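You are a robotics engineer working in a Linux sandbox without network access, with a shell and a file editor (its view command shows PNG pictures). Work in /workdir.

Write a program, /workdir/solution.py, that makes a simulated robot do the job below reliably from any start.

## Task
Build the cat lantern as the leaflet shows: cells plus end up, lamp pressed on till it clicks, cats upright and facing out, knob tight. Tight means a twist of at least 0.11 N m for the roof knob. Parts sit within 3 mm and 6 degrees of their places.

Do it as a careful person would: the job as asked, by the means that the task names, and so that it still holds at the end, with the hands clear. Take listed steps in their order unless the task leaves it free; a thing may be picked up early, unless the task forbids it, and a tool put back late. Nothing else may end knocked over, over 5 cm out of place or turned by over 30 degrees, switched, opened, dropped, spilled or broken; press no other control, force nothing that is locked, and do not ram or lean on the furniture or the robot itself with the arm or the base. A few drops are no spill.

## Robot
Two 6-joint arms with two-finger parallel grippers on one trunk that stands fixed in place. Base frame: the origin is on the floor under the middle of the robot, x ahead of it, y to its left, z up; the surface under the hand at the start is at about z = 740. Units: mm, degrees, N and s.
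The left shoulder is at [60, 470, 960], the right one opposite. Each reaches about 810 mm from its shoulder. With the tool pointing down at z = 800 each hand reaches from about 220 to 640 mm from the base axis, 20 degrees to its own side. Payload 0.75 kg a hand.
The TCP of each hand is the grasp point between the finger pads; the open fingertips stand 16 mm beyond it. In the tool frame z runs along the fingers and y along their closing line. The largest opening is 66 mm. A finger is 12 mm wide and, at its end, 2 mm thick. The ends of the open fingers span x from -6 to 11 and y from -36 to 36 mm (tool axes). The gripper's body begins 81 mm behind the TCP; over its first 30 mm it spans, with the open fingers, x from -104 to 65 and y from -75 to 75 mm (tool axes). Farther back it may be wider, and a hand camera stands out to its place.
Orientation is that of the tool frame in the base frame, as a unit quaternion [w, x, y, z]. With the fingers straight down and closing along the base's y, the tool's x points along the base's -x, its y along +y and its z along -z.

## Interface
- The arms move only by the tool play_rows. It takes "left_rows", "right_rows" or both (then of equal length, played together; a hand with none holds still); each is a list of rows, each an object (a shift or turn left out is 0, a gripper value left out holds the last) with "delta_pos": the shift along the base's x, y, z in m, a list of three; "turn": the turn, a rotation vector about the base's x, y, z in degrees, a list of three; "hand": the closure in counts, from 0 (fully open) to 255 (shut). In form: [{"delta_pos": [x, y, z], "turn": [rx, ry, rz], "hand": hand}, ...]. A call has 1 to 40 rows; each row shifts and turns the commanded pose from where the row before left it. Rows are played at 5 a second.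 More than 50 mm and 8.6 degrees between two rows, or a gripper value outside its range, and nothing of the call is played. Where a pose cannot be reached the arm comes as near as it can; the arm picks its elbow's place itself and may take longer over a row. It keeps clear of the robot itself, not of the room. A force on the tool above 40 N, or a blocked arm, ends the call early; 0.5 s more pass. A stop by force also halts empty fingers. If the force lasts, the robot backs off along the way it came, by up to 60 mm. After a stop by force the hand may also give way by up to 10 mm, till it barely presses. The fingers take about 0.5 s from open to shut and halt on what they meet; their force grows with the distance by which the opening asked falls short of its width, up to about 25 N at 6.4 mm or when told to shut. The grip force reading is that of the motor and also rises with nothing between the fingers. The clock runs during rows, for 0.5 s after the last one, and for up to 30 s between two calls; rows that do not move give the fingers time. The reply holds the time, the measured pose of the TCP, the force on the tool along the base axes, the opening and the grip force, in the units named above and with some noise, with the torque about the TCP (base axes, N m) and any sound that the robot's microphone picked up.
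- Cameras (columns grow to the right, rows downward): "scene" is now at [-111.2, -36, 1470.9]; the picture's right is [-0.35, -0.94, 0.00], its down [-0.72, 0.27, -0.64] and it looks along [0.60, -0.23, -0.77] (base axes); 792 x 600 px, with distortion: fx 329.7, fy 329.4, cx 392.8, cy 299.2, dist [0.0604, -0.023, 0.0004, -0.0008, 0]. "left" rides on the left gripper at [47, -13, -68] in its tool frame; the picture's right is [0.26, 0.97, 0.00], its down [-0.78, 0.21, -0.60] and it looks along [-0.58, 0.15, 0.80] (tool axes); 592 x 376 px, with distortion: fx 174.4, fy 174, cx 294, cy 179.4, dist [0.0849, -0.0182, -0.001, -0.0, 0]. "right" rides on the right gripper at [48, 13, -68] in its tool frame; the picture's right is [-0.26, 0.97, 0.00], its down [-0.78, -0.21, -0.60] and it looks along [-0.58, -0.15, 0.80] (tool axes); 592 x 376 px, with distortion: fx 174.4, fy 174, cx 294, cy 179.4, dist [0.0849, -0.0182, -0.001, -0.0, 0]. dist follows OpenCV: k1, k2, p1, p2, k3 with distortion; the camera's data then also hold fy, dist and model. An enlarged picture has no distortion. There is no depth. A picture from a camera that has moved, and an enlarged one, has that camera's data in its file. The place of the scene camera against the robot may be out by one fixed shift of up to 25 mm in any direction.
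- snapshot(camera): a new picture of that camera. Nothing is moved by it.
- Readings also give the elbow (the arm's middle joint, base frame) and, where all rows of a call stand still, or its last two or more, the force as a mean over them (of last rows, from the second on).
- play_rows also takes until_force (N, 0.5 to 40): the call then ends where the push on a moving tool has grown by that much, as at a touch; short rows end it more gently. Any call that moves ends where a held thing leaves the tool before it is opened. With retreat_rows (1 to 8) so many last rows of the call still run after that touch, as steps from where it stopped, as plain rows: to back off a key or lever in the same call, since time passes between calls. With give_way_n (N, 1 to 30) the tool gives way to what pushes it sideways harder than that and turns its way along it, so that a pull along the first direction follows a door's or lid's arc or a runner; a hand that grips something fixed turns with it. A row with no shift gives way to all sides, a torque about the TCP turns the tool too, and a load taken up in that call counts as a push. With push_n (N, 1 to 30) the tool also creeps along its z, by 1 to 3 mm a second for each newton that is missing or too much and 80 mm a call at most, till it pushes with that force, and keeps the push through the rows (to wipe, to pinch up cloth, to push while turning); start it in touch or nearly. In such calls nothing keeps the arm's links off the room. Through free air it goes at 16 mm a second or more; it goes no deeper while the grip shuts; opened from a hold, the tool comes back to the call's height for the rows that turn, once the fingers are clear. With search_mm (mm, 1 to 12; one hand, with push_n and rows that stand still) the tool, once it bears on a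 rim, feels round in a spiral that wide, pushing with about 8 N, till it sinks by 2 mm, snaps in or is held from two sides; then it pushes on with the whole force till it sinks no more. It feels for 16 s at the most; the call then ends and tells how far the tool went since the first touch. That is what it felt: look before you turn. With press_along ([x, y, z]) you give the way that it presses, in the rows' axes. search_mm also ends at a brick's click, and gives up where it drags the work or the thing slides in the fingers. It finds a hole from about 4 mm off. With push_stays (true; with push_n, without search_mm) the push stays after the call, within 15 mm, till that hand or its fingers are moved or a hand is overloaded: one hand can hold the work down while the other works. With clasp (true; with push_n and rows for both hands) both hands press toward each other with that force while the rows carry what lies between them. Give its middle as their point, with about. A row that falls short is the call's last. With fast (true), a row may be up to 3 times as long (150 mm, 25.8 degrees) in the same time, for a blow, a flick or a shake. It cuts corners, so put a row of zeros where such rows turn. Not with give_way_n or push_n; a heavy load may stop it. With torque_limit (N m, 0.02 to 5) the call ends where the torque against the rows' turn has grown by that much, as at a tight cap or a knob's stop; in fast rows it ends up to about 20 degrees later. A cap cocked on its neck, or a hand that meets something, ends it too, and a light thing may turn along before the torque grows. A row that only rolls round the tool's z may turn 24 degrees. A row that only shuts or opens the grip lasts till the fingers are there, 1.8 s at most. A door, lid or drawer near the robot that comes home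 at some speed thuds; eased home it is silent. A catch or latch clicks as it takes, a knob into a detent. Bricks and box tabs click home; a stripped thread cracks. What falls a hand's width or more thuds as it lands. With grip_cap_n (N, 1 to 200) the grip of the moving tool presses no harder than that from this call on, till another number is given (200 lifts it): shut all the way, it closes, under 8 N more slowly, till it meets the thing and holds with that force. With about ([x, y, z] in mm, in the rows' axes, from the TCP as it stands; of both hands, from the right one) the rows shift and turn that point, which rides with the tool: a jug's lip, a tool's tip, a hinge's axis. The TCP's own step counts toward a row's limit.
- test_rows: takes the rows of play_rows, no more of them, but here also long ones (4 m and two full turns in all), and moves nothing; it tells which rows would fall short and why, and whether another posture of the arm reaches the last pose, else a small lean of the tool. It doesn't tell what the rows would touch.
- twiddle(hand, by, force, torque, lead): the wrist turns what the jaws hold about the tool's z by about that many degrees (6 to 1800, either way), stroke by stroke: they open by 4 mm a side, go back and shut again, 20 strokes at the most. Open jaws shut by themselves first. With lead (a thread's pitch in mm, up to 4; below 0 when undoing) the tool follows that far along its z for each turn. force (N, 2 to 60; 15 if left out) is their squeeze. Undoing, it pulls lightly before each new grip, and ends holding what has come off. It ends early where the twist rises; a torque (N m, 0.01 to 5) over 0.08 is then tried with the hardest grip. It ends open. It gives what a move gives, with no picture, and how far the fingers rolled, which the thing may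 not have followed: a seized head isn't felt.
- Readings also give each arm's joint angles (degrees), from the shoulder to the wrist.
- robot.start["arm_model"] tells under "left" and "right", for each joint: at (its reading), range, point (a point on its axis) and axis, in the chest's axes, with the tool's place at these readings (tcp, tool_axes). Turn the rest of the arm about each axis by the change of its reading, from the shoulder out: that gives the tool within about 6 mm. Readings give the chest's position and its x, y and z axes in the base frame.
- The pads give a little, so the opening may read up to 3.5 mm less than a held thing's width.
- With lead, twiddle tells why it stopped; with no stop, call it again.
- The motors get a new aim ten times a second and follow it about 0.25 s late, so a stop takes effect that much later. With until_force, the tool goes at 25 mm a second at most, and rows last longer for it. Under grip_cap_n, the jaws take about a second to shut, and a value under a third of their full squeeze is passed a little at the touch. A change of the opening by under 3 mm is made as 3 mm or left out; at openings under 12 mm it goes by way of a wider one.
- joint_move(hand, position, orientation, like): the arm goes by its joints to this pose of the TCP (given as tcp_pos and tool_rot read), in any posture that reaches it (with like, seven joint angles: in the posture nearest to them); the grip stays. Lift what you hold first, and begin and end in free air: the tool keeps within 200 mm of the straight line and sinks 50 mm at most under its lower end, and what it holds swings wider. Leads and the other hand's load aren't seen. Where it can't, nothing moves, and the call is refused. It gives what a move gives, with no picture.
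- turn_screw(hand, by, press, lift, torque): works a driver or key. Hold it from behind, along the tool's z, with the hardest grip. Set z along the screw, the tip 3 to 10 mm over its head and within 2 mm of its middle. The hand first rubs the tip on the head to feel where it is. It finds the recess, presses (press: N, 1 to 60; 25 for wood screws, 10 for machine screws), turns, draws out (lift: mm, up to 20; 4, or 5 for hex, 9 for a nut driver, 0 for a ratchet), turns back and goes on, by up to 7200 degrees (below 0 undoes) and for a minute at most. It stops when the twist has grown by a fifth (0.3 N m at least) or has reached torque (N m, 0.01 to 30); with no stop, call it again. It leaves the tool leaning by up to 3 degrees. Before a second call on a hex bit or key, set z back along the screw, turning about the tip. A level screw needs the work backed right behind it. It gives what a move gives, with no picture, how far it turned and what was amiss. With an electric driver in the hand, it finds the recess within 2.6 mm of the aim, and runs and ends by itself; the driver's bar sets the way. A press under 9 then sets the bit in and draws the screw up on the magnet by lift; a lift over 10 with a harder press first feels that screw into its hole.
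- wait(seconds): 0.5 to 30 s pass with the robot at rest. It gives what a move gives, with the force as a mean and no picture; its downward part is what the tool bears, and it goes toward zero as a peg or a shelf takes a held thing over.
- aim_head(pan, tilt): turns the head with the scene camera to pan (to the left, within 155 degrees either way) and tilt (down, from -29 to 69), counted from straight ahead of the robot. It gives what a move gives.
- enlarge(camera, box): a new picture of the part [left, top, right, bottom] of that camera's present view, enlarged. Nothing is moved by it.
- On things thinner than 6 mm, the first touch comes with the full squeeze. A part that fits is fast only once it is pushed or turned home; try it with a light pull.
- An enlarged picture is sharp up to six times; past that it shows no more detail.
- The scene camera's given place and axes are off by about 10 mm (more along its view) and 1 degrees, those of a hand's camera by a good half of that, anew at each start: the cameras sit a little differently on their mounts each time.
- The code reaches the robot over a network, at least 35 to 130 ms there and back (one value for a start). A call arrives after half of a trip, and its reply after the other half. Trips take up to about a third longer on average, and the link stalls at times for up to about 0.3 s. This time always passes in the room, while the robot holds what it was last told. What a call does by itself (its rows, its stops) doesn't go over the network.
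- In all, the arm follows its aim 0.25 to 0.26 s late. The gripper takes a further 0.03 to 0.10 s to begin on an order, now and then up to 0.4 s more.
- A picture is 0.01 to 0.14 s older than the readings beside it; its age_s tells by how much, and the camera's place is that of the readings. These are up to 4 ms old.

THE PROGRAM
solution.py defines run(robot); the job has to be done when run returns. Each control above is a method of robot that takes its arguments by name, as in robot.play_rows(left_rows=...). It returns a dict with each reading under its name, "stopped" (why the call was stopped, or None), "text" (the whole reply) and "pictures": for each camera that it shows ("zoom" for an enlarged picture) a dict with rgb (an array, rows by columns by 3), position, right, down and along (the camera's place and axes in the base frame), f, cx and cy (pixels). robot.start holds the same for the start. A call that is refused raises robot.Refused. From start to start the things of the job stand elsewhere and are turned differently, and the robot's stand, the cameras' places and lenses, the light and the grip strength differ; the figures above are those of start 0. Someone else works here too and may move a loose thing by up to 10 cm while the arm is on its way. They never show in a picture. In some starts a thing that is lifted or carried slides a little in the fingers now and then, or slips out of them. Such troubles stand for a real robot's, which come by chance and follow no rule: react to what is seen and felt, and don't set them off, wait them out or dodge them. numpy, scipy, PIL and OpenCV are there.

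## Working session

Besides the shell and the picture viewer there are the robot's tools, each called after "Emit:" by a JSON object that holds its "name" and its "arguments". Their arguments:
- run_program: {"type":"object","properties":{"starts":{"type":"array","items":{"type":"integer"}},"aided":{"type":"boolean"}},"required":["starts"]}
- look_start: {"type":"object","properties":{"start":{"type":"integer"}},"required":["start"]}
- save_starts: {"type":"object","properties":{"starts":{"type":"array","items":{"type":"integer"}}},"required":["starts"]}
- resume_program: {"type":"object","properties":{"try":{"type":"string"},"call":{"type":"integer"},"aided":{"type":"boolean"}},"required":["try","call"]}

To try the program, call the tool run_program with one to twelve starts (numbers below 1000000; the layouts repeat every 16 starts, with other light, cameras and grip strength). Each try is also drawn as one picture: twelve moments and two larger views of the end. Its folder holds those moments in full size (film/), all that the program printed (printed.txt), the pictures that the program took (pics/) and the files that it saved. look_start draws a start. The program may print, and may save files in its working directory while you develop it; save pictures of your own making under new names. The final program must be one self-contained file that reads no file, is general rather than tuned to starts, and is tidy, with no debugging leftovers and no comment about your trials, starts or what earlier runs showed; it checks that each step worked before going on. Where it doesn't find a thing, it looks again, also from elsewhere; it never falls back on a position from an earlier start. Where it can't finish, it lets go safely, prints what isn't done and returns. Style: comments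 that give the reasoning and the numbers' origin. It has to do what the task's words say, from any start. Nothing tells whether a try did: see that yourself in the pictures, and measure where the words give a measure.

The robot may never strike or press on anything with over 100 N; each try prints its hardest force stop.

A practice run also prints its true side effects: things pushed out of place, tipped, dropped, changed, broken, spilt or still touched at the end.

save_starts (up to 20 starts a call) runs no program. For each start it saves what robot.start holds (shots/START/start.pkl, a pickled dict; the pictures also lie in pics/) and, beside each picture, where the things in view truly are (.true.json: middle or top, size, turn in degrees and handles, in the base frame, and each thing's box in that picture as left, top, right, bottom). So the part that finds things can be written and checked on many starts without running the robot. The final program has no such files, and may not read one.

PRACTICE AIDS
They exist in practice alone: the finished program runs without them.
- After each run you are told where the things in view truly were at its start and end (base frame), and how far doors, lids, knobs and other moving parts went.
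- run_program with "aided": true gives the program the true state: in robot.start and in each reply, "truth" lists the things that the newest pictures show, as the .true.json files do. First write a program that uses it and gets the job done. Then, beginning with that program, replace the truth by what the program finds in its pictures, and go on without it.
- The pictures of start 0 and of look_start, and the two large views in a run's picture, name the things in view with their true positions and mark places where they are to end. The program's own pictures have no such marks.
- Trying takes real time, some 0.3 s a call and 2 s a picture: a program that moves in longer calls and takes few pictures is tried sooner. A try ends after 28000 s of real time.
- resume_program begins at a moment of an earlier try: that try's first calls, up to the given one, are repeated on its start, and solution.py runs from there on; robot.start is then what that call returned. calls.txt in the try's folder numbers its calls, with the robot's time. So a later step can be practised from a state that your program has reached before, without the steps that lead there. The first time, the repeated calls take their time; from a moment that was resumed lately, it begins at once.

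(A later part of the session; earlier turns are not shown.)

```bash
cd /workdir && cat build.py dev/harness.py dev/all.py dev/d1.py dev/d2.py dev/p2.py dev/p5.py dev/x1.py dev/x2.py ov.py
```

```text
import glob,sys,re
# build.py            -> final solution.py
# build.py dev [file] -> with the logging harness (and an experiment that redefines run)
src='\n\n'.join(open(f).read() for f in sorted(glob.glob('/workdir/src/*.py')))
if len(sys.argv)>1:
    src=re.sub(r'(?m)^(\s*)#dbg ',r'\1',src)
    for f in sys.argv[2:]: src+='\n'+open(f).read()
    src+=open('/workdir/dev/harness.py').read()
else:
    src=re.sub(r'(?m)^\s*#dbg .*\n','',src)
compile(src,'solution.py','exec')
open('/workdir/solution.py','w').write(src); print(len(src.split('\n')),'lines')

# ---- dev harness (not part of the final program)
import pickle, time, builtins, traceback, sys
np.set_printoptions(precision=2,suppress=True,linewidth=200)
ALL=[]; _OUT=[]; _LOG=[]; _STATE={'t':0,'n':0,'pic':0}
def dbg(*a):
    _OUT.append('%6.1f #%d '%(_STATE['t'],_STATE['n'])+' '.join(('%.2f'%x if isinstance(x,(float,np.floating)) else str(x)) for x in a))
    with open('out.txt','a') as f: f.write(_OUT[-1]+'\n')
def overlay(v,things,others=(),title=''):
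    im=v.rgb.astype('u1').copy()
    if things:
        o=Outline(v,list(things),list(others),most=1500); ok=o.agreement()
        for q,a in zip(o.pixels,ok): cv2.circle(im,tuple(np.round(q*8).astype(int)),5,(0,255,0) if a else (255,0,255),-1,cv2.LINE_AA,3)
    cv2.putText(im,title,(3,14),0,.5,(0,255,255),1)
    return im
def keep(v,things,others=(),title=''):
    _STATE['pic']+=1
    cv2.imwrite('o%04d_%d.jpg'%(_STATE['n'],_STATE['pic']),overlay(v,things,others,'#%d %s'%(_STATE['n'],title))[...,::-1],[1,88])
class Spy:
    def __init__(s,r): s._r=r; s.start=r.start; s.Refused=r.Refused; _LOG.append(('start',{},r.start))
    def __getattr__(s,n):
        f=getattr(s._r,n)
        def g(**k):
            r=f(**k); _STATE['n']+=1; _STATE['t']=r.get('t',_STATE['t'])
            c={a:b for a,b in r.items() if a!='pictures'}
            c['pictures']={a:{x:y for x,y in p.items() if x!='rgb'} for a,p in r.get('pictures',{}).items()}
            _LOG.append((n,k,c))
            extra=[x for x in r['text'].split('\n') if x.split(':')[0] not in r and 'joints allow' not in x and x.strip()]
            if n not in('enlarge','snapshot') and(r.get('stopped') or extra): dbg('   reply',n,r.get('stopped'),extra)
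            return r
        return g
_run=run
def run(robot):
    t=time.time(); c=time.process_time()
    try: _run(Spy(robot))
    except Exception: dbg(traceback.format_exc())
    finally:
        pickle.dump(_LOG,open('log.pkl','wb'))
        dbg('END real %.0f cpu %.0f'%(time.time()-t,time.process_time()-c))
        builtins.print(_OUT[-1][:100]+"".join(x[-300:] for x in _OUT if "Traceback" in x))
import glob,pickle,time,json,sys,os,re
ALL=[]
def dbg(*a): pass
def keep(*a): pass
for _f in sorted(glob.glob('/workdir/src/*.py')): exec(compile(re.sub(r'(?m)^(\s*)#dbg ',r'\1',open(_f).read()),_f,'exec'))
np.set_printoptions(precision=2,suppress=True,linewidth=200)
def load(run):
    L=pickle.load(open(f'/workdir/runs/{run}/log.pkl','rb'))
    for l in L:
        if 'pic' in l and l['pic']['rgb'].ndim<3: l['pic']['rgb']=cv2.imdecode(l['pic']['rgb'],1)
    return L
def static():
    return [Frame(at(),shape=BOARD),Frame(at(),shape=BASE),Frame(at(*FRAME_REST),shape=FRAME)]+[Frame(at(*p,1,-90),shape=POST) for p in POST_HOLDERS]+[Frame(at(*p,.3)@pose(R=turn(Y*2.3)),shape=PANEL) for p in PANEL_RACKS]
def overlay(v,things,others=(),sc=1,title=''):
    im=cv2.resize(v.rgb.astype('u1'),None,fx=sc,fy=sc,interpolation=cv2.INTER_CUBIC)
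    o=Outline(v,list(things),list(others),most=3000); ok=o.agreement()
    for q,a in zip(o.pixels,ok):
        cv2.circle(im,tuple(np.round(((q+.5)*sc-.5)*8).astype(int)),6,(0,255,0) if a else (255,0,255),-1,cv2.LINE_AA,3)
    cv2.putText(im,title,(3,14),0,.5,(0,255,255),1)
    return im
def sheet(ims,out='/workdir/pics/a.png',cols=3):
    h=max(i.shape[0] for i in ims); w=max(i.shape[1] for i in ims)
    W=np.zeros((h*((len(ims)+cols-1)//cols),w*cols,3),'u1')
    for k,i in enumerate(ims): W[k//cols*h:k//cols*h+i.shape[0],k%cols*w:k%cols*w+i.shape[1]]=i
    cv2.imwrite(out,W[...,::-1])
class Fake:
    def __init__(s,n): s.start=pickle.load(open(f'/workdir/shots/{n}/start.pkl','rb'))
POST00={0:(382,42),1:(482,-8),2:(482,42),3:(432,92),4:(482,42),5:(382,-58),6:(482,-8),7:(432,-108),8:(432,42),9:(382,-58),10:(382,92),11:(432,-8),12:(432,92),13:(432,-8),14:(482,-58),15:(432,92)}
def origin(n): return np.array([POST00[n%16][0]+8,POST00[n%16][1]-122,754.])
def rundir(run):
    return (glob.glob(f'/workdir/keep/{run}*')+glob.glob(f'/workdir/runs/{run}*'))[0]
class Log:
    def __init__(s,run):
        s.d=rundir(run); s.all=pickle.load(open(s.d+'/log.pkl','rb')); s.start=s.all[0][2]
        s.calls=[l for l in s.all if l[0]!='note']; s.notes=[l[1] for l in s.all if l[0]=='note']
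    def pic(s,n):
        k=sum(c[0]=='enlarge' for c in s.calls[:n]); f=sorted(glob.glob(s.d+'/pics/*_zoom.png'),key=lambda f:int(f.split('/')[-1].split('_')[0]))[k]
        p=s.calls[n][2]['pictures']['zoom']; return dict(p,rgb=cv2.imread(f)[...,::-1].copy())
def survey(n):
    """scene views, hand views (frozen), truth of survey run of layout n"""
    L=Log('0*_start%d'%(16+n)); S=[]; H=[]
    for k in L.notes:
        v=View(L.pic(k['n']),Frame(k['cam'])); v.n=k['n']
        v.covers=[Frame(k['deck'],shape=DECK)]
        for T,w,F,side in zip(k['tools'],k['widths'],k['forearms'],('right','left')):
            v.covers+=[Frame(T@at(y=s*w/2),shape=f) for f,s in zip(FINGERS,(1,-1))]+[Frame(T,shape=PALMS[side]),Frame(F,shape=LOWER_ARM)]
        (S if k['tag']=='scene' else H).append(v)
    tr={(t['name'],tuple(t['centre'])):t for k in L.notes for t in L.calls[k['n']][2].get('truth',[]) if 'centre' in t}
    return S,H,list(tr.values()),L
from all import *
def refine(S,known):
    eye=Frame(S[0].camera.T); J=transfer(eye.T); eye.cov=J@spread(1.5,.5)@J.T
    for v in S: v.camera=eye
    return fit(S,known,[eye],[],wide=False)
def label(n):
    S,H,tr,L=survey(n); known=static(); t=time.time()
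    r=refine(S,known); refine(S,known)
    spots=[(v,s) for v in S for s in stray_spots(v,known)]; t1=time.time()
    out=[]
    for kind,cnt in((ROOFS,1),(LAMPS,1),(CELLS,3),(KNOBS,1),(DIFFUSERS,1)):
        c=[]
        for v,s in spots:
            g=[(slid_to_edges(p,v),p) for p in guesses(kind,v,s)]
            c+=sorted(g,key=lambda x:-x[0])[:2]
        c.sort(key=lambda x:-x[0]); res=[]
        for sc,p in c[:8+4*cnt]:
            vs=sightings(S,p,1)+sightings(H,p,2); a,k,_=fit(vs,[p],[p],known); res.append((a,k,sc,p))
        res.sort(key=lambda x:-x[0]); kept=[]
        for r in res:
            if all(norm(r[3].middle()-q[3].middle())>14 for q in kept): kept.append(r)
        print(n,kind.name,' | '.join('%.2f/%d/%.2f %s t%.0f'%(a,k,sc,np.round(p.middle()).astype(int),angle_between(p.T[:3,2],Z)) for a,k,sc,p in kept[:cnt+1]))
        out+=[(kind.name,q[3].T,q[0]) for q in kept[:cnt]]
    print(len(spots),'spots %.1f %.1f'%(t1-t,time.time()-t1),flush=True)
    return out
if __name__=='__main__':
    for n in map(int,sys.argv[1:]): pickle.dump(label(n),open('lab%d.pkl'%n,'wb'))
from all import *
from d1 import refine
def label(n):
    S,H,tr,L=survey(n); known=static(); t=time.time(); ALL.clear()
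    refine(S,known); refine(S,known)
    for v in H:
        J=transfer(v.camera.T); v.camera.cov=spread(1,.25); fit([v],known,[v.camera],known)
    for v in S+H: note_light(v,known[0],known)
    want=[ROOFS,LAMPS,CELLS,CELLS,CELLS,KNOBS,DIFFUSERS]
    f=identify(want,S,S+H,known,.5)
    for v in H:
        miss=list(want)
        for p in f: miss.remove(p.kind)
        if not miss: break
        g=identify(miss,[v],S+H,known+f,.5)
        for p in g: p.late=1
        f+=g
    print(n,'%.0fs'%(time.time()-t),len(f),' | '.join('%s%s %.2f %s t%.0f'%(p.kind.name[:4],'*'*hasattr(p,'late'),p.rating,np.round(p.middle()).astype(int),angle_between(p.T[:3,2],Z)) for p in sorted(f,key=lambda p:p.kind.name)))
    rest=[p for p in ALL if all(norm(p.middle()-q.middle())>8 or p.kind!=q.kind or angle_between(p.T[:3,2],q.T[:3,2])>20 for q in f)]
    rest.sort(key=lambda p:-p.rating)
    print('    next:',' | '.join('%s %.2f(%.2f/%d/%.2f) %s t%.0f'%(p.kind.name[:4],p.rating,*p.note,np.round(p.middle()).astype(int),angle_between(p.T[:3,2],Z)) for p in rest[:3]),flush=True)
    return [(p.kind.name,p.T,p.rating) for p in f]
if __name__=='__main__':
    for n in map(int,sys.argv[1:]): pickle.dump(label(n),open('lab%d.pkl'%n,'wb'))
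from all import *
K={k.name:k for k,_ in STEPS}
LEAF=[(176,-24,4),(184,100,6.6),(197,13,10.4),(194,36,4.7),(192,36,6.2),(197,39,-9.6),(159,-30,1.3),(176,96,-5.6),(196,106,-4.1),(167,4,2.4),(172,-20,1.3),(164,-26,-2.2),(191,16,7.8),(184,25,-1),(197,64,-6.4),(162,-12,-2.4)]
def bench(n):
    b=Bench(Fake(n)); o=origin(n); b.deck.T=at(*-o)
    for a in b.arms: a.stand=b.deck.T@a.shoulder; a.q=b.rest_joints(a); a.update()
    b.parts=kit_in_holders()+[Part(K[k],T) for k,T,r in pickle.load(open('lab%d.pkl'%n,'rb'))]
    if n==4: b.parts.append(Part(CELLS,at(124,335)))
    if n==11: b.parts.append(Part(CELLS,at(134,320)))
    b.leaflet=Frame(at(*LEAF[n][:2],-13,LEAF[n][2]),shape=LEAFLET)
    return b
def tilt(G): return '%.0f@%.0f'%(angle_between(G[:3,2],-Z)*(-1 if G[2,0]>0.01 else 1),carry(G,PINCH)[2])
def sim(n,only=None):
    b=bench(n); P=Planner(b); t0=time.time(); out=[]; passes=0
    for kind,seats in STEPS:
        seats=list(seats); line=[]
        ordered=P.order(kind,seats)
        while ordered:
            seat=ordered[0][0]
            try:
                part,arm,G,w=P.choose(kind,ordered)
            except Trouble as e:
                line.append('FAIL(%s)'%[round(float(c.min()),1) for c in ordered[0][1].values()]); part=[p for p in b.parts if p.kind is kind and not p.seated][0]; arm=None
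            if arm:
                s=arm.side[0].upper()+tilt(G); pc=pick_efforts(arm,b.room([part]),part); i=np.abs(kind.turns@kind.grips[:,None]-G).sum((2,3)).argmin(); s+='(%.1f)'%pc.ravel()[i]
                part.attach(arm.tool)
                for hop in range(3):
                    room=b.room(); c,ix=best_of(place_efforts(arm,room,kind,seat,G[None],np.array([w])))
                    hope=P.hoped(kind,P.seating(kind,seat,room))
                    m=P.meeting(arm,kind,G,w,hope[b.other(arm)]) if c>PASSING else (np.inf,)
                    if c<=m[0]: s+=' =%.1f'%c+('^%d'%kind.drops[ix[2]] if ix[2] else ''); break
                    arm=b.other(arm); _,_,G,w=m; s+='>'+arm.side[0].upper()+tilt(G); passes+=1
                line.append(s)
            part.parent=None; part.T=seat; part.seated=True; ordered.pop(0)
        out.append(kind.name[:4]+': '+', '.join(line))
    print(n,'%.0fs'%(time.time()-t0),'passes',passes,'\n   '+'\n   '.join([' | '.join(out[:3]),out[3],out[4],' | '.join(out[5:])]),flush=True)
if __name__=='__main__':
    for n in map(int,sys.argv[1:]): sim(n)
from p4 import *
ims=[]
for n in range(16):
    v=first(n); known=static(); best=(0,)
    t=time.time()
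    for y in(-60,0,60):
        f=Frame(at(*LEAFLET_REST)@at(y=y),spread((20,25,.3),(.1,.5,6)),shape=LEAFLET)
        a,c,_=fit([v],[f],[f],known)
        if a>best[0]: best=(a,c,f)
    a,c,f=best; print(n,'%.2f'%a,c,f.T[:3,3],'%.1f'%bearing(f.T[:,0]),'%.1fs'%(time.time()-t))
    ims.append(overlay(v,[f],known)[20:320,230:640])
sheet(ims,cols=4)
def mk(shape,T):
    f=Frame(T,shape=shape); f.points=sprinkled(shape,5); return f
def note(tag,v,b):
    _LOG.append(('note',dict(tag=tag,n=_STATE['n'],cam=v.camera.place(),tools=[a.tool.T for a in b.arms],widths=[a.width for a in b.arms],parts=[p.place() for p in b.parts]),{}))
def run(robot):
    b=Bench(robot)
    b.parts=[mk(FRAME,at(*FRAME_REST))]+[mk(POST,at(*p,1,-90)) for p in POST_HOLDERS]+[mk(PANEL,at(*p,.3)@pose(R=turn(Y*2.3))) for p in PANEL_RACKS]
    b.find_board()
    lamp,knob,dif,roof,c1,c2,c3=loose=[mk(LAMP,at(-140.2,343.7)),mk(KNOB,at(-33.1,-147.5)),mk(DIFFUSER,at(-125.7,-18.8)),mk(ROOF,at(-52,-336.5,0,31.3)),mk(CELL,at(-103,91.1)),mk(CELL,at(-106,238.8)),mk(CELL,at(-41,347))]
    R,Lf=b.arms
    for a in b.arms: b.calibrate(a); dbg(a.errors); b.rest(a)
    b.parts+=loose
    def around(p,r): return carry(p.place(),p.shape.middle+np.r_[np.eye(3),-np.eye(3)]*r)
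    jobs=[('knob',knob,R,[0,0,12.5],45,0,27),('dif',dif,R,[0,0,9],45,0,27),('roof',roof,R,[0,0,42],1.3,0,27),('frame',b.parts[0],R,[-46.8,0,5.5],90,0,10),
          ('lamp',lamp,Lf,[0,0,7],-30,0,47),('cell',c1,Lf,[0,0,38],-60,0,14),('post',b.parts[1],Lf,[0,0,72],-60,0,17),('panel',b.parts[8],Lf,[0,0,58],-90,0,3)]
    for name,p,a,pt,az,tilt,w in jobs:
      try:
        o=b.other(a); c=carry(p.T,pt)
        if name in('knob','dif','roof','lamp','cell'):
            out=bearing(c-a.stand[:3,3])
            for aside,tl in((40,45),(-40,40)):
                Rm=pointing(out+aside,tl); T=pose(c-Rm[:,2]*(75 if name!='roof' else 110),Rm)
                if room_in_joints(a.joints(T))>0 and b.room().takes_hand(T[None],a.side,66,(10,10,15))[0]:
                    b.travel(a,a.joints(T)); v=b.look(a,around(p,p.shape.radius*1.1)); note(name+'_rest',v,b)
        Rm=pointing(az,tilt); G=pose(c-Rm@PINCH,Rm); pre=G@at(z=-45)
        a.grip(min(66,w+18)); b.travel(a,a.joints(pre)); b.settle(a,pre,within=.6,tries=2)
        v=b.look(a,around(p,p.shape.radius*1.1)); note(name+'_pre',v,b)
        T0=p.T; p.cov=spread((2,2,.3),(.2,.2,3)); r=fit([v],[p],[p],b.solids()); dbg(name,'fit',r[:2],change_of(T0,p.T)); keep(v,[p],b.solids(),name)
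        c=carry(p.T,pt); G=pose(c-Rm@PINCH,Rm)
        a.slide(G@at(z=-6)); b.settle(a,G,within=.5,tries=3)
        r=a.grip(0); dbg('gripped',name,a.width,r[a.side+'_finger_force'],change_of(G,a.tool.T))
        G=a.tool.T; p.attach(a.tool)
        a.slide(shifted(G,Z*25),8); a.slide(shifted(G,Z*60)); dbg('lifted',a.width)
        v=b.look(a,around(p,p.shape.radius*1.1)); note(name+'_held',v,b); keep(v,[p],b.solids(),name)
        v=b.look(None,around(p,40)); note(name+'_held',v,b); keep(v,[p],b.solids(),name)
        mid=np.array([-60,30,290.]); s=-a.sign
        for roll in (0,-70*s):
            Rm=pointing(90*s,80,roll); b.travel(a,a.joints(pose(mid-Y*s*20,Rm)))
            if roll==0:
                far=np.abs(carry(p.T,p.points)[:,2]).max()
                Ro=pointing(-90*s,85,0); b.travel(o,o.joints(pose(mid+Y*s*(far+45)+Z*(5-far*.2)-X*(47 if name=='frame' else 0),Ro)))
            v=b.look(None,around(p,40)); note(name+'_air',v,b); keep(v,[p],b.solids(),name)
            v=b.look(o,around(p,p.shape.radius*1.1)); note(name+'_air',v,b); keep(v,[p],b.solids(),name)
            v=b.look(a,around(p,p.shape.radius*1.1)); note(name+'_air',v,b)
        b.rest(o)
        b.travel(a,a.joints(shifted(G,Z*45)))
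        hover=18 if name in('post','panel') else 5
        a.slide(shifted(G,Z*hover)); b.settle(a,shifted(G,Z*hover),within=.4,tries=4)
        a.slide(G,4); dbg('down',change_of(G,a.tool.T),a.force)
        a.grip(min(66,w+18)); p.attach(None); a.slide(a.tool.T@at(z=-50))
        v=b.look(a,around(p,p.shape.radius*1.1)); keep(v,[p],b.solids(),name+' back')
        if name=='frame': b.rest(a)
      except Trouble as e: dbg('TROUBLE',name,e); 
      if p.parent: return
def mk(shape,T):
    f=Frame(T,shape=shape); f.points=sprinkled(shape,5); return f
def note(tag,v,b):
    _LOG.append(('note',dict(tag=tag,n=_STATE['n'],cam=v.camera.place(),tools=[a.tool.T for a in b.arms],widths=[a.width for a in b.arms],forearms=[a.forearm.T for a in b.arms],deck=b.deck.T,bases=[a.base() for a in b.arms],errors=[a.errors for a in b.arms]),{}))
def run(robot):
    b=Bench(robot)
    b.parts=[mk(FRAME,at(*FRAME_REST))]+[mk(POST,at(*p,1,-90)) for p in POST_HOLDERS]+[mk(PANEL,at(*p,.3)@pose(R=turn(Y*2.3))) for p in PANEL_RACKS]
    b.find_board(); things=[b.board,b.base,*b.parts]
    for x in (-125,85):
        for y in (-330,0,330):
            v=b.look(None,carry(at(x,y),[[120,165,0],[-120,165,0],[120,-165,0],[-120,-165,0]])); note('scene',v,b)
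    for a in b.arms:
        b.calibrate(a); dbg(a.errors)
        for pt in ([(-170,-40,0),(-100,-330,0)] if a.sign<0 else [(45,290,20),(45,150,20),(-130,330,0),(-170,140,0),(40,410,0)]):
            pt=np.array(pt,float); home=unit((a.stand[:3,3]-pt)*[1,1,0])
            q=b.vantage(a,pt,[pt+Z*220+home*k for k in (0,50,100,160)])
            if q is None: dbg('no vantage',pt); continue
            try: b.travel(a,q)
            except Trouble as e: dbg(e); continue
            v=b.look(a,carry(pose(pt),np.r_[np.eye(3),-np.eye(3)]*[120,120,20]),most=3)
            a.tool.cov=a.tool_doubt(); r=fit([v],things,[a.tool],b.solids()); dbg('survey',pt,r[:2],change_of(a.tool_at(a.q),a.tool.T)); a.update(); note('survey',v,b)
        b.rest(a)
import sys,glob,cv2,numpy as np
# ov.py run out cols scale first last [step] : sheet of overlay pictures by call number
run,out,cols,sc,a,b=sys.argv[1],sys.argv[2],int(sys.argv[3]),float(sys.argv[4]),int(sys.argv[5]),int(sys.argv[6])
d=glob.glob('/workdir/runs/'+run+'*')[0]
fs=sorted(glob.glob(d+'/o[0-9]*_*.jpg'),key=lambda f:[int(x) for x in f.split('/')[-1][1:-4].split('_')])
fs=[f for f in fs if a<=int(f.split('/')[-1][1:5])<=b]
W=int(592*sc);H=int(400*sc); S=np.zeros((H*((len(fs)+cols-1)//cols),W*cols,3),'u1')
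for k,f in enumerate(fs):
    im=cv2.imread(f); s=min(W/im.shape[1],H/im.shape[0]); im=cv2.resize(im,(int(im.shape[1]*s),int(im.shape[0]*s)),interpolation=cv2.INTER_AREA if s<1 else cv2.INTER_CUBIC)
    S[k//cols*H:k//cols*H+im.shape[0],k%cols*W:k%cols*W+im.shape[1]]=im
cv2.imwrite('/workdir/pics/'+out+'.png',S); print(len(fs))
```

View /workdir/start0/pics/000_scene.png

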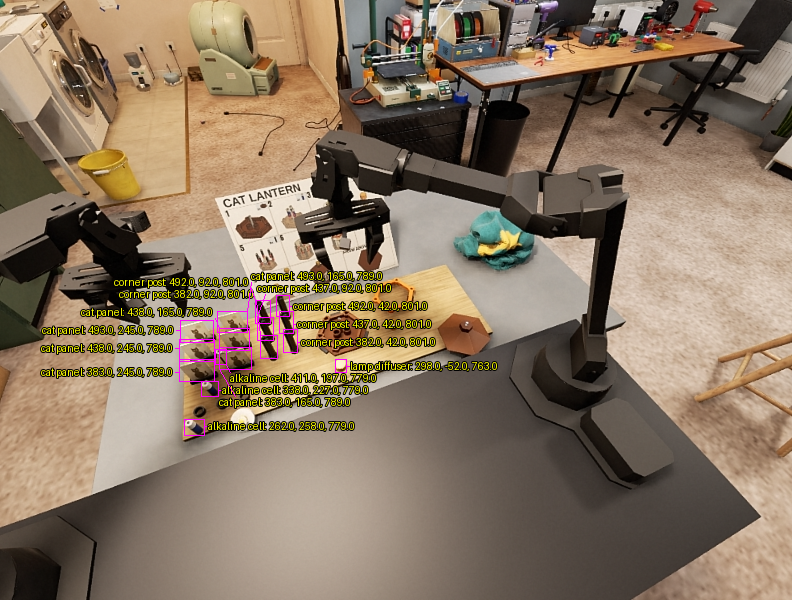

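```bash
cd /workdir && cat dev/pa.txt dev/pb.txt; cat keep/007_start10/out.txt | head -150 | cut -c1-170
```

```text
0 38s passes 2 
   cell: L15@40(0.3) =0.3, L30@40(1.6) =2.2, L7@40(0.9)>R-75@10 =inf | lamp: L30@15(0.5) =1.0 | diff: R0@9(0.0) =0.0
   post: L-15@74(0.3) =1.3, L7@74(0.1) =0.2, L7@74(0.1) =0.1, R30@74(1.0) =1.0, R7@74(0.1) =0.2, R15@74(0.4) =0.3
   pane: L-15@61(0.5) =0.8, L-30@61(1.4) =2.5^8, L-30@61(1.2) =3.1^8, L-15@61(0.7) =0.8, R45@61(3.7) =4.3^8, L-52@62(3.6)>R22@62 =3.0^16
   top : R0@6(0.0) =0.0 | roof: R0@42(0.1) =0.1 | knob: R7@18(0.1) =0.1
1 36s passes 7 
   cell: L45@40(2.8) =3.0, L-90@25(0.9)>R0@40 =0.1, R-30@40(3.0) =1.5 | lamp: R15@15(0.5) =0.3 | diff: L180@9(0.0)>R0@9 =0.0
   post: R30@74(1.0) =1.1, L30@74(1.3) =2.1, R15@74(0.4) =0.4, R45@74(2.7) =2.8, R30@74(1.1) =1.3, L30@74(1.1) =1.6
   pane: L-45@62(3.4)>R30@62 =3.7^16, L-30@61(1.9)>R45@62 =5.0^16, L-52@62(3.8)>R22@62 =3.3^16, L-45@61(2.7) =5.6^16, L-52@62(3.9)>R22@62 =2.9^16, L75@62(7.4)>R0@62 =2.2
   top : R0@6(0.1) =0.0 | roof: R0@42(0.0) =0.0 | knob: R0@18(0.2) =0.0
2 36s passes 4 
   cell: L30@40(1.4) =1.4, L-90@25(2.4)>R7@40 =0.2, R45@40(3.0) =2.8 | lamp: R7@15(0.1) =0.1 | diff: R30@9(1.9) =1.7
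   post: R30@74(1.0) =1.0, L30@74(1.3) =1.0, R45@74(2.4) =2.7, R-30@74(2.6) =1.3, L30@74(1.1) =1.1, L30@74(1.3) =1.6
   pane: L-30@61(1.2) =3.1^8, L-15@62(0.9)>R52@62 =5.8^16, L-52@62(3.8)>R22@62 =3.0^16, L-45@61(2.7) =4.8^16, L37@61(1.9) =2.6^8, L75@62(7.4)>R7@62 =2.3
   top : R0@6(0.0) =0.0 | roof: R7@42(0.1) =0.1 | knob: R15@18(0.3) =0.3
3 32s passes 2 
   cell: L15@40(0.3) =0.3, L30@40(1.5) =2.0, L-90@25(0.8)>R7@40 =0.1 | lamp: R-15@15(0.5) =0.6 | diff: R-45@9(2.7) =3.4
   post: L15@74(0.3) =0.4, L7@74(0.1) =0.2, L30@74(1.3) =1.1, L15@74(0.3) =0.4, L0@50(0.0) =0.0, L30@74(1.0) =1.1
   pane: L-30@61(1.2) =2.8^8, L-15@61(0.5) =1.8, L15@61(0.7) =0.3, L-22@61(0.9) =2.2, L15@61(0.6) =0.4, L-52@62(3.7)>R22@62 =2.9^16
   top : R0@6(0.0) =0.0 | roof: R7@42(0.1) =0.1 | knob: L30@18(1.4) =1.1
4 35s passes 5 
   cell: L30@40(1.4) =1.4, R30@40(1.0) =2.1, FAIL([0.1, inf]) | lamp: R15@15(0.9) =0.3 | diff: L-7@9(0.2)>R-120@9>L45@9 =3.1
   post: R30@74(1.0) =1.0, L30@74(1.3) =1.0, R45@74(2.4) =2.7, R-30@74(2.6) =1.3, L30@74(1.1) =1.1, L30@74(1.3) =1.6
   pane: L-30@61(1.2) =3.1^8, L-15@62(0.9)>R52@62 =5.8^16, L-52@62(3.8)>R22@62 =3.0^16, L-45@61(2.7) =4.8^16, L37@61(1.9) =2.6^8, L75@62(7.4)>R7@62 =2.3
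   top : R0@6(0.0) =0.0 | roof: R7@42(0.2) =0.1 | knob: R30@18(1.6) =1.0
5 33s passes 0 
   cell: R30@40(1.2) =1.5, R-15@40(2.0) =0.3, R0@40(0.0) =0.1 | lamp: R0@15(0.0) =0.0 | diff: R0@9(0.0) =0.0
   post: R0@74(0.0) =0.0, R7@74(0.1) =0.1, R7@74(0.2) =0.1, R15@74(0.3) =0.3, R0@74(0.0) =0.1, R0@74(0.1) =0.1
   pane: R-45@61(3.7) =4.2^16, R-52@62(5.7) =5.6^16, R37@61(2.9) =2.9^8, L45@61(2.8) =4.1^8, R30@61(1.4) =2.0, R-15@61(0.8) =0.3
   top : R0@6(0.1) =0.0 | roof: R0@42(0.0) =0.0 | knob: R-15@18(1.3) =0.3
6 54s passes 6 
   cell: L45@40(2.8) =3.0, R30@40(1.5) =2.1, L0@40(0.0)>R-75@10 =inf | lamp: R15@15(0.5) =0.3 | diff: R0@9(0.0) =0.0
   post: R30@74(1.0) =1.1, L30@74(1.3) =2.1, R15@74(0.4) =0.4, R45@74(2.7) =2.8, R30@74(1.1) =1.3, L30@74(1.1) =1.6
   pane: L-45@62(3.4)>R30@62 =3.7^16, L-30@61(1.9)>R45@62 =5.0^16, L-52@62(3.8)>R22@62 =3.3^16, L-45@61(2.7) =5.6^16, L-52@62(3.9)>R22@62 =2.9^16, L75@62(7.4)>R0@62 =2.2
   top : R0@6(0.1) =0.0 | roof: R0@42(0.1) =0.0 | knob: R0@18(0.0) =0.0
7 34s passes 2 
   cell: R30@40(1.2) =1.5, R15@40(0.4) =0.5, L-90@25(1.4)>R0@40 =0.1 | lamp: R0@15(0.0) =0.0 | diff: R0@9(0.0) =0.0
   post: R0@74(0.1) =0.1, R7@74(0.1) =0.1, R7@74(0.1) =0.1, R0@74(0.0) =0.1, R0@74(0.0) =0.2, R15@74(0.3) =0.3
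   pane: R-45@62(4.2) =5.0^16, R-30@61(2.7) =2.1^8, R15@61(0.4) =0.7, R-52@62(5.6) =5.7^16, L-52@62(3.9)>R22@62 =2.9^16, R-22@61(2.1) =1.3
   top : R0@6(0.1) =0.0 | roof: R0@42(0.0) =0.0 | knob: R0@18(0.4) =0.0
8 35s passes 4 
   cell: L30@40(1.5) =1.0, L-90@25(0.9)>R0@40 =0.1, L-90@25(1.6)>R7@40 =0.1 | lamp: R30@15(1.0) =1.0 | diff: R0@9(0.0) =0.0
   post: L15@74(0.4) =0.3, L30@74(1.0) =1.0, L15@74(0.3) =0.3, R15@74(0.3) =0.5, R30@74(1.1) =1.1, L30@74(1.3) =1.0
   pane: L-22@61(0.7) =2.1, L37@61(2.0) =3.4, L-45@61(2.5) =4.7^16, L-22@61(0.9) =2.1, L-45@62(3.1)>R30@62 =3.5^16, L-37@61(1.8)>R37@62 =4.3^16
   top : R0@6(0.0) =0.0 | roof: R7@42(0.3) =0.1 | knob: R0@18(0.0) =0.0
9 33s passes 1 
   cell: R7@40(0.1) =0.3, L90@10(2.6)>R0@40 =0.1, R15@40(1.3) =0.4 | lamp: L45@6(3.1) =3.0 | diff: R7@9(0.3) =0.1
   post: R0@74(0.0) =0.0, R7@74(0.1) =0.1, R7@74(0.2) =0.1, R15@74(0.3) =0.3, R0@74(0.0) =0.1, R0@74(0.1) =0.1
   pane: R-45@61(3.7) =4.2^16, R-52@62(5.7) =5.6^16, R37@61(2.9) =2.9^8, L45@61(2.8) =4.1^8, R30@61(1.4) =2.0, R-15@61(0.8) =0.3
   top : R0@6(0.1) =0.0 | roof: R0@42(0.0) =0.0 | knob: R0@18(0.0) =0.0
10 35s passes 1 
   cell: L15@40(0.3) =0.4, L7@40(0.1) =0.1, R7@40(0.1) =0.1 | lamp: L30@15(0.5) =1.0 | diff: R0@9(0.0) =0.0
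   post: L7@74(0.1) =0.1, L0@74(0.1) =0.1, L15@50(0.4) =1.1, L7@74(0.1) =0.2, R15@50(1.5) =0.5, L0@50(0.0) =0.0
   pane: L22@61(0.9) =0.7, L22@61(1.0) =0.8, L0@61(0.2) =0.3, L7@61(0.5) =0.1, L7@61(0.3) =0.2, L-52@62(3.6)>R22@62 =3.0^16
   top : R0@6(0.0) =0.1 | roof: R0@42(0.1) =0.1 | knob: R0@18(0.1) =0.0
11 40s passes 6 
   cell: L7@40(0.2)>R135@10>L30@40 =2.1, L-90@25(0.9)>R0@40 =0.1, L7@40(2.2)>R-75@10 =inf | lamp: R-15@15(0.6) =0.3 | diff: R0@9(0.0) =0.0
   post: R15@74(0.3) =0.3, R15@74(0.3) =0.4, R30@74(1.0) =1.1, R30@74(1.0) =1.0, R7@74(0.2) =0.1, L30@74(1.3) =1.0
   pane: L37@61(2.1) =2.5^8, L52@62(4.0) =6.5^16, L-60@44(4.9)>R7@61 =0.5, L37@61(1.9) =2.9^8, R-37@61(3.3) =3.6^8, L-52@26(3.9)>R-15@62 =3.2^16
   top : R0@6(0.0) =0.0 | roof: R0@42(0.1) =0.0 | knob: R0@18(0.1) =0.0
12 31s passes 1 
   cell: L15@40(0.3) =0.3, L30@40(1.5) =2.0, R0@40(0.0) =0.0 | lamp: R7@15(0.1) =0.1 | diff: R7@9(0.1) =0.1
   post: L15@74(0.3) =0.4, L7@74(0.1) =0.2, L30@74(1.3) =1.1, L15@74(0.3) =0.4, L0@50(0.0) =0.0, L30@74(1.0) =1.1
   pane: L-30@61(1.2) =2.8^8, L-15@61(0.5) =1.8, L15@61(0.7) =0.3, L-22@61(0.9) =2.2, L15@61(0.6) =0.4, L-52@62(3.7)>R22@62 =2.9^16
   top : R0@6(0.0) =0.0 | roof: R7@42(0.1) =0.1 | knob: R7@18(0.1) =0.1
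13 36s passes 5 
   cell: L-30@40(1.1) =2.5, R15@40(0.3) =0.5, L15@40(2.6)>R75@10>L135@40>R7@40 | lamp: R0@15(0.1) =0.0 | diff: R0@9(0.0) =0.0
   post: R15@74(0.3) =0.3, R15@74(0.3) =0.4, R30@74(1.0) =1.1, R30@74(1.0) =1.0, R7@74(0.2) =0.1, L30@74(1.3) =1.0
   pane: L37@61(2.1) =2.5^8, L52@62(4.0) =6.5^16, L-60@44(4.9)>R7@61 =0.5, L37@61(1.9) =2.9^8, R-37@61(3.3) =3.6^8, L-52@26(3.9)>R-15@62 =3.2^16
   top : R0@6(0.0) =0.0 | roof: R0@42(0.0) =0.0 | knob: R30@18(1.5) =1.0
14 39s passes 6 
   cell: R15@40(0.3) =0.6, L-90@25(0.9)>R0@40 =0.1, R30@40(1.0) =1.3 | lamp: R0@15(0.0) =0.0 | diff: R0@9(0.0) =0.0
   post: R15@74(0.4) =0.4, R30@74(1.0) =1.1, R7@74(0.2) =0.1, R15@74(0.3) =0.3, R30@74(1.1) =1.0, R45@74(2.3) =2.8
   pane: R-37@61(3.2) =3.4^8, L37@61(1.9)>R-37@62 =4.1^16, L-60@44(4.9)>R7@61 =0.8, L-45@62(3.1)>R37@62 =3.6^16, L-52@62(5.1)>R22@62 =2.9^16, L60@62(5.0)>R-7@62 =2.4^16
   top : R0@6(0.1) =0.0 | roof: R0@42(0.0) =0.0 | knob: R0@18(0.0) =0.0
15 31s passes 1 
   cell: L15@40(0.4) =0.3, R15@40(0.3) =0.5, R30@40(1.5) =1.1 | lamp: R7@15(0.1) =0.1 | diff: R7@9(0.1) =0.1
   post: L15@74(0.3) =0.4, L7@74(0.1) =0.2, L30@74(1.3) =1.1, L15@74(0.3) =0.4, L0@50(0.0) =0.0, L30@74(1.0) =1.1
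   pane: L-30@61(1.2) =2.8^8, L-15@61(0.5) =1.8, L15@61(0.7) =0.3, L-22@61(0.9) =2.2, L15@61(0.6) =0.4, L-52@62(3.7)>R22@62 =2.9^16
   top : R0@6(0.0) =0.0 | roof: R7@42(0.3) =0.1 | knob: R-15@18(0.5) =0.7
   8.4 #4 travel right 1 [ 52.28   6.02 118.76   0.    30.22  -0.  ]
  13.9 #6 cal right 0.50 [ 32.95  22.7  -15.77  -0.09  -1.97   5.46]
  13.9 #6 travel right 1 [ 47.15 -19.35 145.46  21.11  10.91  45.34]
  18.9 #8 cal right 0.75 [ 1.81  3.46 -4.48  0.36 -0.2   0.56]
  18.9 #8 travel right 1 [ 79.65  15.44 105.41 -48.66  61.08  78.83]
  23.6 #10 cal right 0.75 [-6.75 -4.52 -1.86  0.97 -1.    0.84]
  23.6 #10 travel right 1 [ 29.54  21.74 102.31  42.45  51.63 -89.01]
  29.6 #12 cal right 0.69 [ 0.32 -0.53 -4.79 -0.69 -0.15  0.16]
  29.6 #12 travel right 1 [ 50.12  19.37  94.75  -0.23  51.71 -87.32]
  33.9 #14 cal right 0.70 [ 0.12  0.61 -1.04 -0.02 -0.02  0.06]
  33.9 #14 [ -0.05  -0.18  -0.18   1.09  -0.48   4.39 -35.68 -16.13  -0.77  -0.04   0.03  -0.28   3.32  -2.82  -8.36  -0.6   -0.1    0.19]
  33.9 #14 travel right 1 [ -5.7  -29.96 116.7    1.    83.31  -5.73]
  40.2 #15 travel left 1 [-46.85  -3.95 125.92   0.    33.03  -0.  ]
  44.8 #17 cal left 0.75 [  7.01 -39.22  -6.68   0.27  -2.04  -1.87]
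  44.8 #17 travel left 1 [-35.45 -25.46 152.89 -42.19  12.8  126.73]
  49.9 #19 cal left 0.67 [-7.74 -0.72 -1.61  0.3   0.57 -0.03]
  49.9 #19 travel left 1 [ -72.4     8.5   118.95   50.7    55.69 -125.57]
  57.5 #21 cal left 0.70 [-0.52 -2.    0.23 -0.33 -0.52 -0.02]
  57.5 #21 travel left 1 [-16.06  11.65 112.55 -42.65  56.51 112.67]
  64.4 #23 cal left 0.74 [-0.37 -0.71  0.06  0.01  0.2  -0.15]
  64.4 #23 travel left 1 [-40.68   9.23 107.54  -2.16  50.03 -70.73]
  70.8 #25 cal left 0.74 [-0.31 -0.3   0.22  0.03  0.02  0.05]
  70.8 #25 [  0.01   0.09   0.03  -0.07  -1.75  -1.8  -40.07 -16.12   0.49  -0.01  -0.09   0.03   0.17   0.74   0.96  -0.26  -0.08  -0.19]
  70.8 #25 travel left 1 [  5.7  -29.96 116.7   -1.    83.31   5.73]
  75.5 #26 travel right 1 [  19.23   19.62  131.34   79.37   41.95 -141.24]
  81.5 #28 travel right 3 [ 65.88  16.18 132.02 -77.96  35.06 121.97]
  89.4 #31 travel right 1 [ 44.62  25.71 101.93  -1.08  53.16  -5.28]
  93.3 #32 settle [-0.22  0.33 -1.02] [-0.41 -0.05  0.07] [-0.15  0.1   0.07  0.52 -0.21 -0.4 ]
  93.3 #33 knob fit (np.float64(0.39204545454545453), 352) [-2.61  2.78  0.11 -0.03  0.04  1.06]
  95.5 #34 settle [-3.36  1.41 -7.66] [-0.28  0.23 -0.13] [ 0.32  0.91  0.25  0.38 -0.93 -0.08]
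  97.0 #35 settle [ 0.9   0.81 -0.07] [ 0.07 -0.19  0.23] [ 0.03  0.08 -0.13 -0.1  -0.13  0.32]
  98.4 #36 settle [-0.46 -0.33 -0.36] [0.07 0.04 0.21] [ 0.04 -0.01  0.11 -0.09 -0.06  0.32]
  99.8 #37 settle [-0.05 -0.62 -0.34] [-0.21  0.03 -0.31] [-0.16 -0.    0.1   0.3  -0.06 -0.67]
 100.8 #38 gripped knob 25.40 33.10 [-1.02  0.55 -0.26  0.2  -0.24  0.31]
 104.6 #40 lifted 25.40
 104.6 #42 travel right 1 [  43.15   11.9   111.13  105.41   49.53 -129.38]
 109.4 #43 travel left 1 [ -36.35    9.14  119.03 -110.35   60.49  134.11]
 115.8 #47 travel right 1 [ 43.15  11.9  111.13 105.41  49.53 160.62]
 125.9 #52 travel left 1 [  5.7  -29.96 116.7   -1.    83.31   5.73]
 132.7 #53 travel right 1 [ 45.3   25.71 101.85  -1.34  53.    -4.13]
 142.5 #55 settle [-0.01  0.3  -0.21] [ 0.04 -0.2   0.01] [ 0.05 -0.05  0.15 -0.06 -0.3   0.1 ]
 144.1 #56 down [-0.23  0.74 -0.11  0.1   0.09 -0.03] [ 1.9  1.8 -2. ]
 147.1 #59 travel right 2 [  42.02   25.64  120.12   75.06   41.96 -133.25]
 153.1 #62 travel right 1 [64.04 33.86 88.   -1.1  58.94 14.16]
 157.6 #63 settle [-0.57  1.03 -0.38] [-0.21 -0.29 -0.04] [ 0.07 -0.06  0.19  0.13 -0.47 -0.04]
 159.0 #64 settle [-1.3   0.68 -0.5 ] [-0.31 -0.1   0.14] [ 0.06 -0.06  0.22  0.31 -0.35  0.04]
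 160.4 #65 settle [-0.26 -0.51  0.07] [ 0.14 -0.02 -0.08] [ 0.06 -0.09  0.14 -0.16 -0.03  0.07]
 160.4 #66 dif fit (np.float64(0.5465686274509803), 408) [ 0.62  0.23 -0.32  0.1  -0.03  1.09]
 162.4 #67 settle [-0.25 -0.68 -6.18] [0.06 0.13 0.07] [-0.    0.68  0.13 -0.02 -0.68  0.08]
 163.8 #68 settle [-0.1   0.81 -0.95] [-0.1   0.16  0.02] [-0.01  0.28 -0.33  0.18  0.16 -0.1 ]
 165.2 #69 settle [-0.14  0.76  0.42] [-0.11 -0.11 -0.1 ] [ 0.03 -0.03 -0.04  0.08 -0.07 -0.12]
 166.6 #70 settle [-0.81 -1.17 -0.39] [0.08 0.31 0.29] [0.01 0.01 0.07 0.02 0.24 0.29]
 168.1 #71 gripped dif 25.90 32.90 [-1.06  0.13 -0.5  -0.07 -0.22 -0.28]
 171.9 #73 lifted 25.90
 171.9 #75 travel right 1 [  43.15   11.9   111.13  105.41   49.53 -129.38]
 176.9 #76 travel left 1 [ -36.79    9.36  118.55 -110.54   60.08  133.97]
 183.3 #80 travel right 1 [ 43.15  11.9  111.13 105.41  49.53 160.62]
 193.4 #85 travel left 1 [  5.7  -29.96 116.7   -1.    83.31   5.73]
 200.2 #86 travel right 1 [63.96 33.95 87.79 -1.11 58.82 13.8 ]
 209.9 #88 settle [-1.8   0.19 -0.08] [-0.11  0.11 -0.43] [ 0.15 -0.05  0.11  0.17  0.01 -0.38]
 211.3 #89 settle [0.31 0.39 0.82] [0.01 0.01 0.01] [-0.01 -0.01 -0.17 -0.    0.2  -0.  ]
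 212.7 #90 settle [-0.27  1.21  0.9 ] [-0.04 -0.12  0.  ] [ 0.1  -0.03 -0.16 -0.    0.06  0.1 ]
 214.1 #91 settle [-0.52  0.71  0.51] [-0.11  0.1   0.08] [ 0.04  0.04 -0.19  0.17  0.21  0.02]
 215.5 #92 settle [-0.46  0.31 -0.8 ] [-0.12 -0.09 -0.32] [ 0.03  0.04  0.12  0.11 -0.27 -0.36]
 217.1 #93 down [-0.94  0.04 -0.62 -0.11 -0.26  0.26] [ 1.7  2.4 -0.3]
 220.2 #96 travel right 1 [ -26.42   -6.69  153.2    62.22   52.7  -139.71]
 225.0 #98 travel right 3 [ 61.61  -9.87 150.77 -57.94  49.94 119.8 ]
 232.8 #101 travel right 1 [ 20.24   4.31 128.43  -1.05  48.06  14.03]
 236.2 #102 settle [-0.95  1.74 -0.21] [-0.37  0.15 -0.29] [ 0.1  -0.    0.06  0.54 -0.04 -0.56]
 237.6 #103 settle [-0.83 -0.58 -0.12] [-0.1   0.31  0.51] [-0.19  0.02  0.01  0.26  0.24  0.14]
 239.0 #104 settle [-0.71 -0.    0.14] [-0.01  0.17 -0.17] [ 0.   -0.03  0.01  0.08  0.18 -0.22]
 239.0 #105 roof fit (np.float64(0.8275862068965517), 377) [-1.05  3.57  3.33 -0.73 -0.74 -0.24]
 241.0 #106 settle [ 0.15  0.05 -5.61] [ 0.1  -0.   -0.14] [ 0.06  0.97  0.16 -0.14 -1.1   0.03]
 242.5 #107 settle [ 0.08  0.86 -0.03] [-0.22 -0.24  0.01] [ 0.06 -0.1   0.16  0.21 -0.36 -0.09]
 243.9 #108 settle [ 0.02 -0.11  0.29] [ 0.06 -0.08 -0.3 ] [ 0.04 -0.08  0.03 -0.14 -0.01 -0.15]
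 244.9 #109 gripped roof 26.70 32.90 [-0.1   0.08  0.28 -0.07  0.05  0.3 ]
 248.7 #111 lifted 26.70
 248.7 #113 travel right 1 [  43.15   11.9   111.13  105.41   49.53 -129.38]
 254.0 #114 travel left 1 [ -32.52    7.45  122.81 -108.47   63.98  135.24]
 260.5 #118 travel right 1 [ 43.15  11.9  111.13 105.41  49.53 160.62]
 270.5 #123 travel left 1 [  5.7  -29.96 116.7   -1.    83.31   5.73]
 277.4 #124 travel right 1 [ 20.9    3.55 128.69  -0.95  48.59  14.92]
 286.4 #126 settle [0.59 0.26 0.89] [-0.03 -0.16 -0.17] [ 0.03 -0.14 -0.05 -0.04  0.03 -0.12]
 287.9 #127 settle [-0.53 -0.14 -0.2 ] [ 0.01 -0.08 -0.01] [ 0.03 -0.08  0.18 -0.05 -0.17  0.06]
 289.2 #128 settle [-0.9  -0.38  0.02] [ 0.06  0.12 -0.54] [ 0.01 -0.07  0.1  -0.03  0.1  -0.51]
 290.6 #129 settle [1.14 0.59 0.19] [-0.19 -0.41  0.1 ] [ 0.   -0.09  0.07  0.06 -0.43  0.06]
 292.1 #130 settle [-0.02  0.07  0.18] [-0.08 -0.06 -0.21] [-0.02 -0.07  0.05  0.09 -0.06 -0.3 ]
 293.7 #131 down [ 0.91 -0.28  0.   -0.06  0.08  0.07] [-1.4 -0.2  1.7]
 297.8 #135 travel right 1 [ 38.15  29.09  95.43  -1.07  56.28 -56.75]
 301.9 #136 settle [-0.69 -1.04 -2.45] [-0.34  0.04  0.32] [-0.14  0.24  0.13  0.21 -0.08  0.06]
 303.3 #137 settle [-0.02  0.8  -0.31] [-0.4  -0.11  0.13] [-0.08  0.25 -0.37  0.4   0.37 -0.17]
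 304.7 #138 settle [0.65 0.14 0.37] [-0.02  0.03 -0.04] [-0.03  0.07 -0.22 -0.01  0.18 -0.06]
 304.7 #139 frame fit (np.float64(0.7450331125827815), 906) [-0.04  0.04  0.43 -0.08 -0.12 -0.08]
 306.7 #140 settle [-0.36  0.48 -5.85] [-0.22 -0.05 -0.11] [-0.    0.78 -0.05  0.23 -0.59 -0.26]
 308.1 #141 settle [-0.26 -0.03  0.35] [ 0.1  -0.1  -0.04] [ 0.01 -0.15  0.2   0.03 -0.2  -0.05]
 309.1 #142 gripped frame 8.80 33.00 [-0.16 -0.19  0.26 -0.1   0.07  0.05]
 312.9 #144 lifted 8.80
 312.9 #146 travel right 1 [  43.15   11.9   111.13  105.41   49.53 -129.38]
 317.2 #147 travel left 1 [ -42.73    4.1   125.68 -116.64   56.59  138.24]
 323.9 #151 travel right 1 [ 43.15  11.9  111.13 105.41  49.53 160.62]
 333.9 #156 travel left 1 [  5.7  -29.96 116.7   -1.    83.31   5.73]
 341.0 #157 travel right 1 [ 38.16  29.2   95.22  -1.07  56.5  -56.69]
 352.5 #160 settle [-1.44 -0.08 -0.99] [-0.12 -0.12 -0.51] [ 0.03 -0.05  0.34  0.21 -0.27 -0.62]
 353.9 #161 settle [-0.67  0.   -0.3 ] [-0.14 -0.   -0.15] [ 0.01  0.02  0.04  0.11  0.05 -0.2 ]
 355.3 #162 settle [-0.13  0.42 -0.29] [ 0.01 -0.14 -0.1 ] [ 0.01  0.01  0.05  0.13 -0.15 -0.18]
 356.7 #163 settle [-0.87 -0.09 -0.3 ] [-0.18 -0.01 -0.1 ] [ 0.    0.    0.07  0.15  0.07 -0.19]
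 358.1 #164 settle [ 0.06  0.13 -0.  ] [-0.04 -0.08 -0.09] [-0.03  0.01 -0.01  0.11 -0.01 -0.19]
 359.7 #165 down [-0.57 -0.29 -0.01  0.12 -0.17  0.25] [0.4 1.  1.3]
 362.7 #168 travel right 1 [ -5.7  -29.96 116.7    1.    83.31  -5.73]
 367.9 #170 travel left 1 [-38.69   2.87 140.34  -0.01  38.49  -6.96]
 371.4 #171 settle [0.77 0.2  0.79] [ 0.09 -0.22 -0.  ] [ 0.19 -0.21  0.04 -0.09 -0.06  0.26]
 372.8 #172 settle [0.13 0.55 0.72] [ 0.02  0.06 -0.22] [ 0.14 -0.14 -0.02 -0.04  0.22 -0.05]
 374.3 #173 settle [ 0.31 -0.08  0.35] [-0.1  -0.09 -0.05] [-0.06 -0.07 -0.02  0.19  0.02 -0.27]
 374.3 #174 lamp fit (np.float64(0.31529850746268656), 536) [ 0.9   1.5   0.35 -0.08 -0.19 -1.18]
 376.3 #175 settle [-0.03  0.12 -5.83] [-0.04 -0.29 -0.33] [-0.05  1.14  0.31  0.18 -1.74 -0.54]
 377.7 #176 settle [0.17 0.37 0.35] [ 0.1  -0.01  0.39] [ 0.17 -0.1   0.04 -0.23  0.04  0.76]
 379.2 #177 gripped lamp 44.20 33.40 [-0.05 -0.61  0.25 -0.07  0.05 -0.27]
 383.1 #179 lifted 44.20
 383.1 #181 travel left 1 [ -42.63   12.35  110.31 -106.53   50.75  126.8 ]
 388.1 #182 travel right 1 [  37.6     9.1   118.92  109.51   58.56 -136.36]
 394.8 #186 travel left 1 [ -42.63   12.35  110.31 -106.53   50.75 -163.2 ]
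 404.8 #191 travel right 1 [ -5.7  -29.96 116.7    1.    83.31  -5.73]
 411.6 #192 travel left 2 [-38.48   2.86 140.32   0.09  38.58  -7.1 ]
 421.7 #194 settle [ 1.59 -1.65 -0.77] [ 0.11 -0.2  -0.75] [ 0.01  0.33 -0.3  -0.18 -0.25 -0.58]
 423.1 #195 settle [-0.47 -1.21  0.84] [ 0.25 -0.17  0.3 ] [-0.1  -0.23  0.07 -0.47 -0.05  0.62]
 424.6 #196 settle [-0.61  0.89  0.7 ] [-0.11  0.21  0.64] [-0.   -0.17  0.03  0.17  0.37  0.48]
 425.9 #197 settle [-0.83  0.36  0.22] [0.07 0.21 0.26] [ 0.02 -0.06  0.02 -0.22  0.24  0.48]
 427.4 #198 settle [-0.42  1.23  0.09] [-0.16  0.1   0.23] [ 0.04 -0.09  0.14  0.31  0.08 -0.  ]
 429.0 #199 down [-1.23 -0.68 -3.51  0.13 -0.22 -0.03] [-2.1  0.7 12.6]
 432.8 #202 travel left 2 [-40.49  20.78 115.6  -60.31  43.93 113.11]
 438.8 #205 travel left 1 [-60.35  31.56  85.58  -0.01  64.55   1.36]
 442.6 #206 settle [-0.47  1.42 -1.21] [-0.04  0.11  0.08] [ 0.02 -0.08  0.4   0.04 -0.21  0.08]
 444.0 #207 settle [-1.62  0.84 -1.11] [ 0.2   0.16 -0.13] [-0.03 -0.06  0.35 -0.23 -0.13 -0.05]
 445.4 #208 settle [ 0.25 -0.99  1.9 ] [ 0.07 -0.08  0.34] [-0.   -0.05 -0.32 -0.08  0.29  0.37]
 445.4 #209 cell fit (np.float64(0.8981818181818182), 275) [-0.11  0.26  0.2  -0.29 -0.03  0.73]
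 447.4 #210 settle [ 0.77 -1.   -6.31] [ 0.03 -0.06 -0.06] [ 0.03  0.83 -0.12 -0.03 -0.77 -0.01]
 448.8 #211 settle [ 0.47 -0.42 -0.11] [ 0.03 -0.08 -0.07] [ 0.04  0.06 -0.09 -0.03 -0.05 -0.01]
 450.2 #212 settle [ 0.46 -0.3  -0.2 ] [ 0.03 -0.09 -0.07] [ 0.04  0.05 -0.05 -0.03 -0.09 -0.01]
 451.6 #213 settle [ 0.28 -0.43  0.91] [ 0.02 -0.17 -0.05] [ 0.01 -0.12  0.01 -0.03 -0.06 -0.02]
 452.6 #214 gripped cell 12.70 32.90 [-0.49 -0.14  0.87 -0.07 -0.13 -0.09]
 456.4 #216 lifted 12.70
 456.4 #218 travel left 1 [ -42.63   12.35  110.31 -106.53   50.75  126.8 ]
 461.3 #219 travel right 1 [  33.34    7.16  123.18  107.47   62.46 -137.6 ]
 467.8 #223 travel left 1 [ -42.63   12.35  110.31 -106.53   50.75 -163.2 ]
 477.9 #228 travel right 1 [ -5.7  -29.96 116.7    1.    83.31  -5.73]
 484.7 #229 travel left 1 [-60.38  31.54  85.74   0.07  64.27   1.2 ]
 494.8 #231 settle [ 0.71 -0.9   0.61] [ 0.09 -0.17 -0.01] [ 0.06  0.01 -0.17 -0.11 -0.02  0.11]
 496.2 #232 settle [-0.34  0.65  0.3 ] [ 0.07  0.3  -0.09] [ 0.04  0.03 -0.12 -0.09  0.39 -0.  ]
 497.6 #233 settle [-0.1   0.56 -1.  ] [ 0.11 -0.04 -0.15] [ 0.07 -0.01  0.24 -0.14 -0.27 -0.  ]
 499.0 #234 settle [-0.01  1.53 -1.19] [-0.08  0.21 -0.12] [ 0.06  0.03  0.21  0.09 -0.03 -0.12]
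```

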